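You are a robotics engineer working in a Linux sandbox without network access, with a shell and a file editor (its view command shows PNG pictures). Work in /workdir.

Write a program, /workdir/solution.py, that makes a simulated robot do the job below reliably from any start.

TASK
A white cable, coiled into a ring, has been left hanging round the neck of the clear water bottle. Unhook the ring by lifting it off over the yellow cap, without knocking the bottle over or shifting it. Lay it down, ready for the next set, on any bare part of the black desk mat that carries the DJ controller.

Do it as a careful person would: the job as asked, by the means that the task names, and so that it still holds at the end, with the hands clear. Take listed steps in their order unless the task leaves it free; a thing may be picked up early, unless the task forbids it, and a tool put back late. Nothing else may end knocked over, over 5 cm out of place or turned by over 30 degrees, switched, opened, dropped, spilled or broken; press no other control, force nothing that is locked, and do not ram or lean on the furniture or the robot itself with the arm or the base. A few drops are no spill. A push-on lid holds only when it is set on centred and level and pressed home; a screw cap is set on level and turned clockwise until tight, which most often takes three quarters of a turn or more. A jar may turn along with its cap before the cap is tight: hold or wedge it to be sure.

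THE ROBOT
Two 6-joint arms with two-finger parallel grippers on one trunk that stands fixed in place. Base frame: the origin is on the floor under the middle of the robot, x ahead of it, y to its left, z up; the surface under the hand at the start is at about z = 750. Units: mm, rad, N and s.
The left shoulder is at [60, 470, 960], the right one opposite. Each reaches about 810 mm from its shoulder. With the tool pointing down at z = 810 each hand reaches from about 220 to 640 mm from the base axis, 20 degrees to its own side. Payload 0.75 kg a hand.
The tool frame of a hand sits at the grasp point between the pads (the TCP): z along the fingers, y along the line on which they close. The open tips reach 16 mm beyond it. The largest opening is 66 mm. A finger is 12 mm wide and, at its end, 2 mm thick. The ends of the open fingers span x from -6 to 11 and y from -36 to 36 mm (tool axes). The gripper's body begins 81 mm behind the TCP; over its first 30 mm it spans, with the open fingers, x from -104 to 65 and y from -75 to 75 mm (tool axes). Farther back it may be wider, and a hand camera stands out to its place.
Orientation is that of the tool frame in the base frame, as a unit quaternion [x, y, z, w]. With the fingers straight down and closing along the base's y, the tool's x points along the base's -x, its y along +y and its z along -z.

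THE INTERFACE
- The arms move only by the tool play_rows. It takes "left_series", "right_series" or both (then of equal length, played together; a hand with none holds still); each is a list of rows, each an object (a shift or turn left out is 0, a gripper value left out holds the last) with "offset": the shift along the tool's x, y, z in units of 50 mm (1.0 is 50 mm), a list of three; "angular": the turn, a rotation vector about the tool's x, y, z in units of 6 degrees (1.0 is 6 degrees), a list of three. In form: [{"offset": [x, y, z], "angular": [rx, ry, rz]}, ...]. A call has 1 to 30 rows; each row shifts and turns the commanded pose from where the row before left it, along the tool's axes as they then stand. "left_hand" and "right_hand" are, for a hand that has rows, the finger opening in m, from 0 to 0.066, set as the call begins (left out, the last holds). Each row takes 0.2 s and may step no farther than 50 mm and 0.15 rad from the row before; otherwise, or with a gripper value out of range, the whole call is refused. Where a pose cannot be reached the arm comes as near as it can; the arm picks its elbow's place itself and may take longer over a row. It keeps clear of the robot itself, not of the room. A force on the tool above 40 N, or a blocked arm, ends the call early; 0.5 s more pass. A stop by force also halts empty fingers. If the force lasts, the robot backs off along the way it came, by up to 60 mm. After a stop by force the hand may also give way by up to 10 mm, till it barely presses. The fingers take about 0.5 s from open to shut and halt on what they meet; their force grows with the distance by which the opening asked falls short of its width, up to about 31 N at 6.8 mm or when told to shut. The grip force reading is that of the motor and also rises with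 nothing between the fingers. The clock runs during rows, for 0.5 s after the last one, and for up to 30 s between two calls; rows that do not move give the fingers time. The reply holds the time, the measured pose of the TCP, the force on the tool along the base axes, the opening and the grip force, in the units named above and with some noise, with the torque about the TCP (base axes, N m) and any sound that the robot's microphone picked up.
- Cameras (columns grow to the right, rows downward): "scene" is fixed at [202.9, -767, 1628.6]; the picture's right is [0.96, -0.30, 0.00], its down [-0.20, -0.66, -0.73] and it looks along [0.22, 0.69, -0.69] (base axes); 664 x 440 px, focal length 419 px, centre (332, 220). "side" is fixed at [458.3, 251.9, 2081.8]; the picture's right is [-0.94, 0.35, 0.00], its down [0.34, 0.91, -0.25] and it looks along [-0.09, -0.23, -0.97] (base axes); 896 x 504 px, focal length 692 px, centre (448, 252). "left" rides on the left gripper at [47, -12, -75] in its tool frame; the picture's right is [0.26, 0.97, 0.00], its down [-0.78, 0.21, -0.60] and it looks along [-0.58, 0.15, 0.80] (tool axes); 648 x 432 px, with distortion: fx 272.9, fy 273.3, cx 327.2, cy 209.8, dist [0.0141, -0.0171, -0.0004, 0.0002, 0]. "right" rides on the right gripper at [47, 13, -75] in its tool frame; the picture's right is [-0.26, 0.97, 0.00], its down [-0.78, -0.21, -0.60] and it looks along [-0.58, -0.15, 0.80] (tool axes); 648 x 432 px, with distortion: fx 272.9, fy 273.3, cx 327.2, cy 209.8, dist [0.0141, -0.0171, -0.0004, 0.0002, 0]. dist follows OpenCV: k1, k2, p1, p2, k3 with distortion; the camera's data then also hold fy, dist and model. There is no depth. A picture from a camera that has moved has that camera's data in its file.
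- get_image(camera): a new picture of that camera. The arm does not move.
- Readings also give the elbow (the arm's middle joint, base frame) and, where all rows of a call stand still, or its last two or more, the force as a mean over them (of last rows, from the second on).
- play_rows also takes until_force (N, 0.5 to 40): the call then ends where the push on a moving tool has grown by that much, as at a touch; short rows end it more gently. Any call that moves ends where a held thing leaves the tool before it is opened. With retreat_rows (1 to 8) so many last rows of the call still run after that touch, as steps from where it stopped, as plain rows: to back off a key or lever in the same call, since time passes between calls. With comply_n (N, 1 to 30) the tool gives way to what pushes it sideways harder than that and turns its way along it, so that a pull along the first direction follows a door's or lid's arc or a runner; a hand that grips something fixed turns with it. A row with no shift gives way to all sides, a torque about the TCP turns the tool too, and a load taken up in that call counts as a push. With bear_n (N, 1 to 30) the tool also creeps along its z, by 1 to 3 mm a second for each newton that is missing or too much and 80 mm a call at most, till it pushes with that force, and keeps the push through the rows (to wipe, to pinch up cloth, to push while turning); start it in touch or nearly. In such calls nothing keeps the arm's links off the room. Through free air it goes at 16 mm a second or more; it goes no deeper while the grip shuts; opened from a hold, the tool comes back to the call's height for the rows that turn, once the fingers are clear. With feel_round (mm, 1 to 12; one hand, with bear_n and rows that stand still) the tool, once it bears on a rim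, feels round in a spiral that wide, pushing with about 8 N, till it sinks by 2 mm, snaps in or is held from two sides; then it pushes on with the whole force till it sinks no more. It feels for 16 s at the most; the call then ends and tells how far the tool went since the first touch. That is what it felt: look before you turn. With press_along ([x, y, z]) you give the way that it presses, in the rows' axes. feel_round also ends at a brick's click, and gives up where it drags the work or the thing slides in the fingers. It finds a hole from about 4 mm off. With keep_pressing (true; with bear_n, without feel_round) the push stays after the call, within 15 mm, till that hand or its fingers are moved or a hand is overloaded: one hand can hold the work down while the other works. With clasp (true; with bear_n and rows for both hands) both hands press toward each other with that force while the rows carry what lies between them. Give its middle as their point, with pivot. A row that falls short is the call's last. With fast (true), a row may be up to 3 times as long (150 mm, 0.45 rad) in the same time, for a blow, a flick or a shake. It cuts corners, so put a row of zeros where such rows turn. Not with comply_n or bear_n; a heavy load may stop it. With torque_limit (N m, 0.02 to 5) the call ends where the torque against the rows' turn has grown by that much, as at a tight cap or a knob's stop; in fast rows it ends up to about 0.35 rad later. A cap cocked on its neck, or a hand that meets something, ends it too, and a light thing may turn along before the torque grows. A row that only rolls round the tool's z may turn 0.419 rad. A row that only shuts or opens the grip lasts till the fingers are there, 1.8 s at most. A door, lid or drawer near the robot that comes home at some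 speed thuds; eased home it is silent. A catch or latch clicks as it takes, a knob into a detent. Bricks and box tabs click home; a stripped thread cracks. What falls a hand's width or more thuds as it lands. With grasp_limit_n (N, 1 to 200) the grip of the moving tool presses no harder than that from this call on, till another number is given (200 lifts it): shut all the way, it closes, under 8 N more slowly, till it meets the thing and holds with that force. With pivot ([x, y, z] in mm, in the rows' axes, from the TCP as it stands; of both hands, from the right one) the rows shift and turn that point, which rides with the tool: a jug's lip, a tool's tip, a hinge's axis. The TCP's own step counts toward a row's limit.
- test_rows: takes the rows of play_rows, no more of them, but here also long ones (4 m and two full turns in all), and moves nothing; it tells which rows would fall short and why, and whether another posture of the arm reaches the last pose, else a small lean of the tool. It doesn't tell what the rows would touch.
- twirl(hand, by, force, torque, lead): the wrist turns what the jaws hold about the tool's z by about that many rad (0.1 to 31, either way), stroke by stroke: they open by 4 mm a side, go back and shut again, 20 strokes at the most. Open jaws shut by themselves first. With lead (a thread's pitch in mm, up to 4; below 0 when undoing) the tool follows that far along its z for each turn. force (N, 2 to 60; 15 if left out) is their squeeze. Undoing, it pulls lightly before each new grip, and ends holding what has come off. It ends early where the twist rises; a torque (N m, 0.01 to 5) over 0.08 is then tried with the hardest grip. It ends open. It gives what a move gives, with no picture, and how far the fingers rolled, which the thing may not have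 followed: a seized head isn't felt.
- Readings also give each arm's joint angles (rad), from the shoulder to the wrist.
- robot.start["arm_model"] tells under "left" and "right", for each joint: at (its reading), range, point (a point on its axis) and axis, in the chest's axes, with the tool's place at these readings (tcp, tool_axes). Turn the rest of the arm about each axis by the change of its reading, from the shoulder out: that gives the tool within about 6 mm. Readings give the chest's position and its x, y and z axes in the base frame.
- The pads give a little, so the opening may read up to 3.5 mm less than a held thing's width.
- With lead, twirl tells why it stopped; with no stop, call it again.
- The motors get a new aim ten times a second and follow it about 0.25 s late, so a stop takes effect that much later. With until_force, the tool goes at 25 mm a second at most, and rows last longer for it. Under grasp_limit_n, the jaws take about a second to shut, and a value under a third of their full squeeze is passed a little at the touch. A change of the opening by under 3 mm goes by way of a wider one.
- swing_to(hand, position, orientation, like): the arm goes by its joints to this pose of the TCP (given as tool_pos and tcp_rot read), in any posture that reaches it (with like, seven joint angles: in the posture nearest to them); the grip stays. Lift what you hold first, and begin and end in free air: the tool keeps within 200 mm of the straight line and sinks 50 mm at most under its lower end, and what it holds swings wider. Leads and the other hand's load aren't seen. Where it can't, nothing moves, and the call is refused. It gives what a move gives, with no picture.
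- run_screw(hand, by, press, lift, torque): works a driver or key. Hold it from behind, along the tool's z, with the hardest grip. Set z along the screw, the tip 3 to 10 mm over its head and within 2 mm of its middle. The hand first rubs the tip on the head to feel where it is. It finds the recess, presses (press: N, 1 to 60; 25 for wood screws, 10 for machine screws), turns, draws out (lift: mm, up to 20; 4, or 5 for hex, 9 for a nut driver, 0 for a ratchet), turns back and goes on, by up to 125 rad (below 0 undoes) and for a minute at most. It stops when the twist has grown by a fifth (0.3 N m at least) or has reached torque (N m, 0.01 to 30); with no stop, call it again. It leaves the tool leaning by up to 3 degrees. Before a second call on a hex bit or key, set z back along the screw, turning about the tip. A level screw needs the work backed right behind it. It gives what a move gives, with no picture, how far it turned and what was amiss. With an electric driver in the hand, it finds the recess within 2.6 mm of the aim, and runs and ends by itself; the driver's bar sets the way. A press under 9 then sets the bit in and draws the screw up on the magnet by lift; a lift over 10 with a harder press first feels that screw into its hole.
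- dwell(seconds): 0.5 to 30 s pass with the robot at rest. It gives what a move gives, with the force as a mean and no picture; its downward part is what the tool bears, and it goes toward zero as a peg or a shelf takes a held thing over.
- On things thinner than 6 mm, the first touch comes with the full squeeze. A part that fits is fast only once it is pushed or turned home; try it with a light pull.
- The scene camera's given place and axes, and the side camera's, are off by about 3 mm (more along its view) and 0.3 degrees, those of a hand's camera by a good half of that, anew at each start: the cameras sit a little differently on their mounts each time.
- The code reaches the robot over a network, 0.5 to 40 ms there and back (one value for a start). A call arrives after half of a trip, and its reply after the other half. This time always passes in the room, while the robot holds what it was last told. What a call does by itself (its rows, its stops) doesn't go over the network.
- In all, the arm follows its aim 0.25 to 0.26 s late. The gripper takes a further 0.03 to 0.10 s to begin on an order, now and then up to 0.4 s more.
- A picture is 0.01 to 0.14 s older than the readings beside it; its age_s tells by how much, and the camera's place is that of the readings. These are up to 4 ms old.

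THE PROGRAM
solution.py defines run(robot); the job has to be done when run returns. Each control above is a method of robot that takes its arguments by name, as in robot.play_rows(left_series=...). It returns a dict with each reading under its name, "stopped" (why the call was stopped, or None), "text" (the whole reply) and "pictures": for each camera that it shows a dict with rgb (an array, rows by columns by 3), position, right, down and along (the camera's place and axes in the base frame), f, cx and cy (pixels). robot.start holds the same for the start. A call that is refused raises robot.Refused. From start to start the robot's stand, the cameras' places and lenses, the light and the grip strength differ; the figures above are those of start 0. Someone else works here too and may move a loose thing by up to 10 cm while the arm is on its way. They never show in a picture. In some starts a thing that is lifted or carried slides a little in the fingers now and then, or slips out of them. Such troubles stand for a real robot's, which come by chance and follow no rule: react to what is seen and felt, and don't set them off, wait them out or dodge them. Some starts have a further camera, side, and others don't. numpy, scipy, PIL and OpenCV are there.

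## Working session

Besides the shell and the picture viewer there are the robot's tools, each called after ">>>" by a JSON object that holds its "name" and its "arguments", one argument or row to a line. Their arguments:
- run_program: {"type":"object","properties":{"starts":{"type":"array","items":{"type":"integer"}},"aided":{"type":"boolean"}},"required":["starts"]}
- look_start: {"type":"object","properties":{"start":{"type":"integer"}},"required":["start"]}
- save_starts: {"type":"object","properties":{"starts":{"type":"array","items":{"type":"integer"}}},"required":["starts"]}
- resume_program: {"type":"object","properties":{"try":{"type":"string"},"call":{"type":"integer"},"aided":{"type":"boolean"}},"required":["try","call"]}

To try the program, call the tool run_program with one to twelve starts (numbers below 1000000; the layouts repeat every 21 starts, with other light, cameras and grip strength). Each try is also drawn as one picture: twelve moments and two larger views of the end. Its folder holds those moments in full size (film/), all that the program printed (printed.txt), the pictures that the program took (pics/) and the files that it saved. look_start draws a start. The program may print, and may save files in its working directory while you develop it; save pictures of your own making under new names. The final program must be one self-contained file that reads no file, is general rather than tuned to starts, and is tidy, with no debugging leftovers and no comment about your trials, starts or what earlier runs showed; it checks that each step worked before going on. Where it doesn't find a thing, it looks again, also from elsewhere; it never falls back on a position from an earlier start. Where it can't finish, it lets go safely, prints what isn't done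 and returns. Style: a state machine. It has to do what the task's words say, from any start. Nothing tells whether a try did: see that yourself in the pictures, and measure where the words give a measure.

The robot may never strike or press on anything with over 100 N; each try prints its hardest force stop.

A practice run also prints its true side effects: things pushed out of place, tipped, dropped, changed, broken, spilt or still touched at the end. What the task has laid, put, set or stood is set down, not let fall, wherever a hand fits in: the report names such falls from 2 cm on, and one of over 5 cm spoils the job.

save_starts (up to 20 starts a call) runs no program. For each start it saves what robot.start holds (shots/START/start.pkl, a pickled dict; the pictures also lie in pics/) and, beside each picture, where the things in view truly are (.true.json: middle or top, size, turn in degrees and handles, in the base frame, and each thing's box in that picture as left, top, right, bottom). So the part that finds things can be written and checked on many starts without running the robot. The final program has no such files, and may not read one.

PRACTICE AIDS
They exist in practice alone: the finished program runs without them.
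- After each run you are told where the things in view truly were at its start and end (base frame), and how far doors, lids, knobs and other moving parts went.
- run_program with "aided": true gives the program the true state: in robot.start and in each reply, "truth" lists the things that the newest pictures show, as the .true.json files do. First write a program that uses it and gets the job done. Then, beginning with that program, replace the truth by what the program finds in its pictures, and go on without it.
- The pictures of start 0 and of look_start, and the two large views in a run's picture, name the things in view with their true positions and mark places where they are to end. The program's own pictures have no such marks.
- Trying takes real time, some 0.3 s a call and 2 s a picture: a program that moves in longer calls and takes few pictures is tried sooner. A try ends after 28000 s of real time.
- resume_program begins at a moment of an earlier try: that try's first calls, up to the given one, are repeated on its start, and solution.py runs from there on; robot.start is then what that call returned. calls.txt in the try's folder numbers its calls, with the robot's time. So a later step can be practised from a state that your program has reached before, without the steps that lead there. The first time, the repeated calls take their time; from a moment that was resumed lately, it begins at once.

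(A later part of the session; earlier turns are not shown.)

View /workdir/ends_020.png

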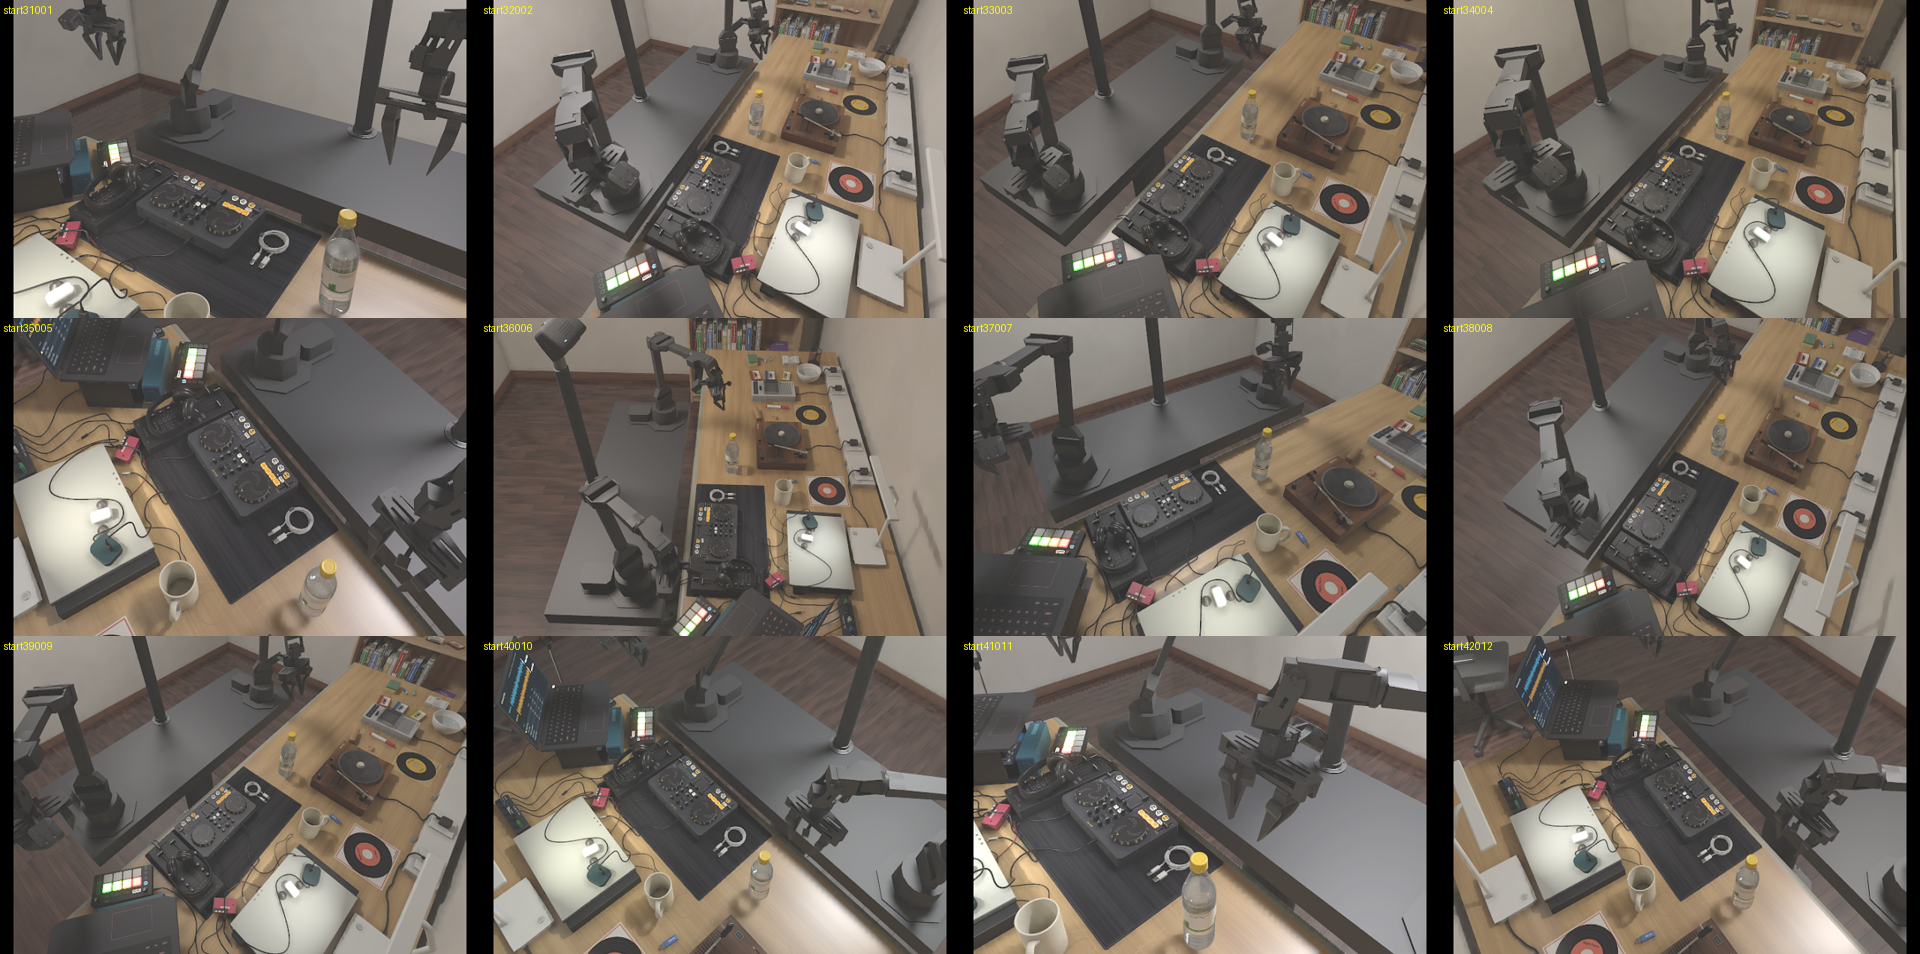

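View /workdir/ends_021.png

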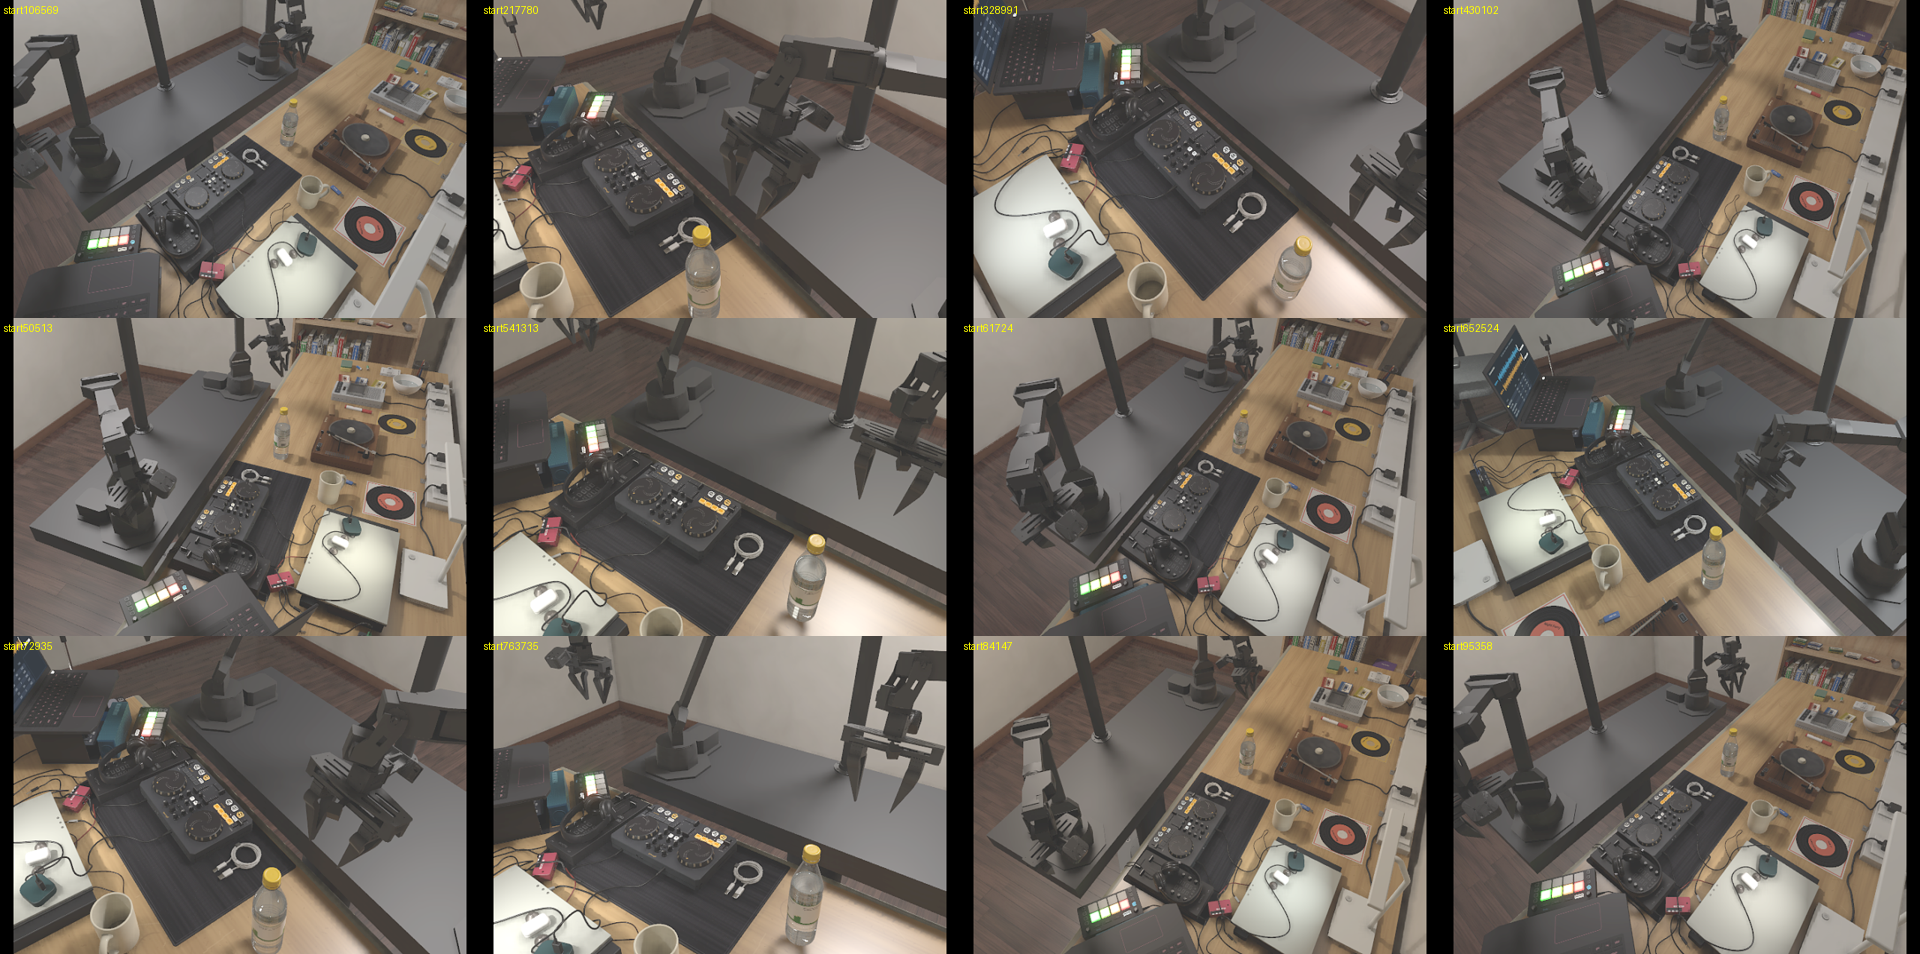

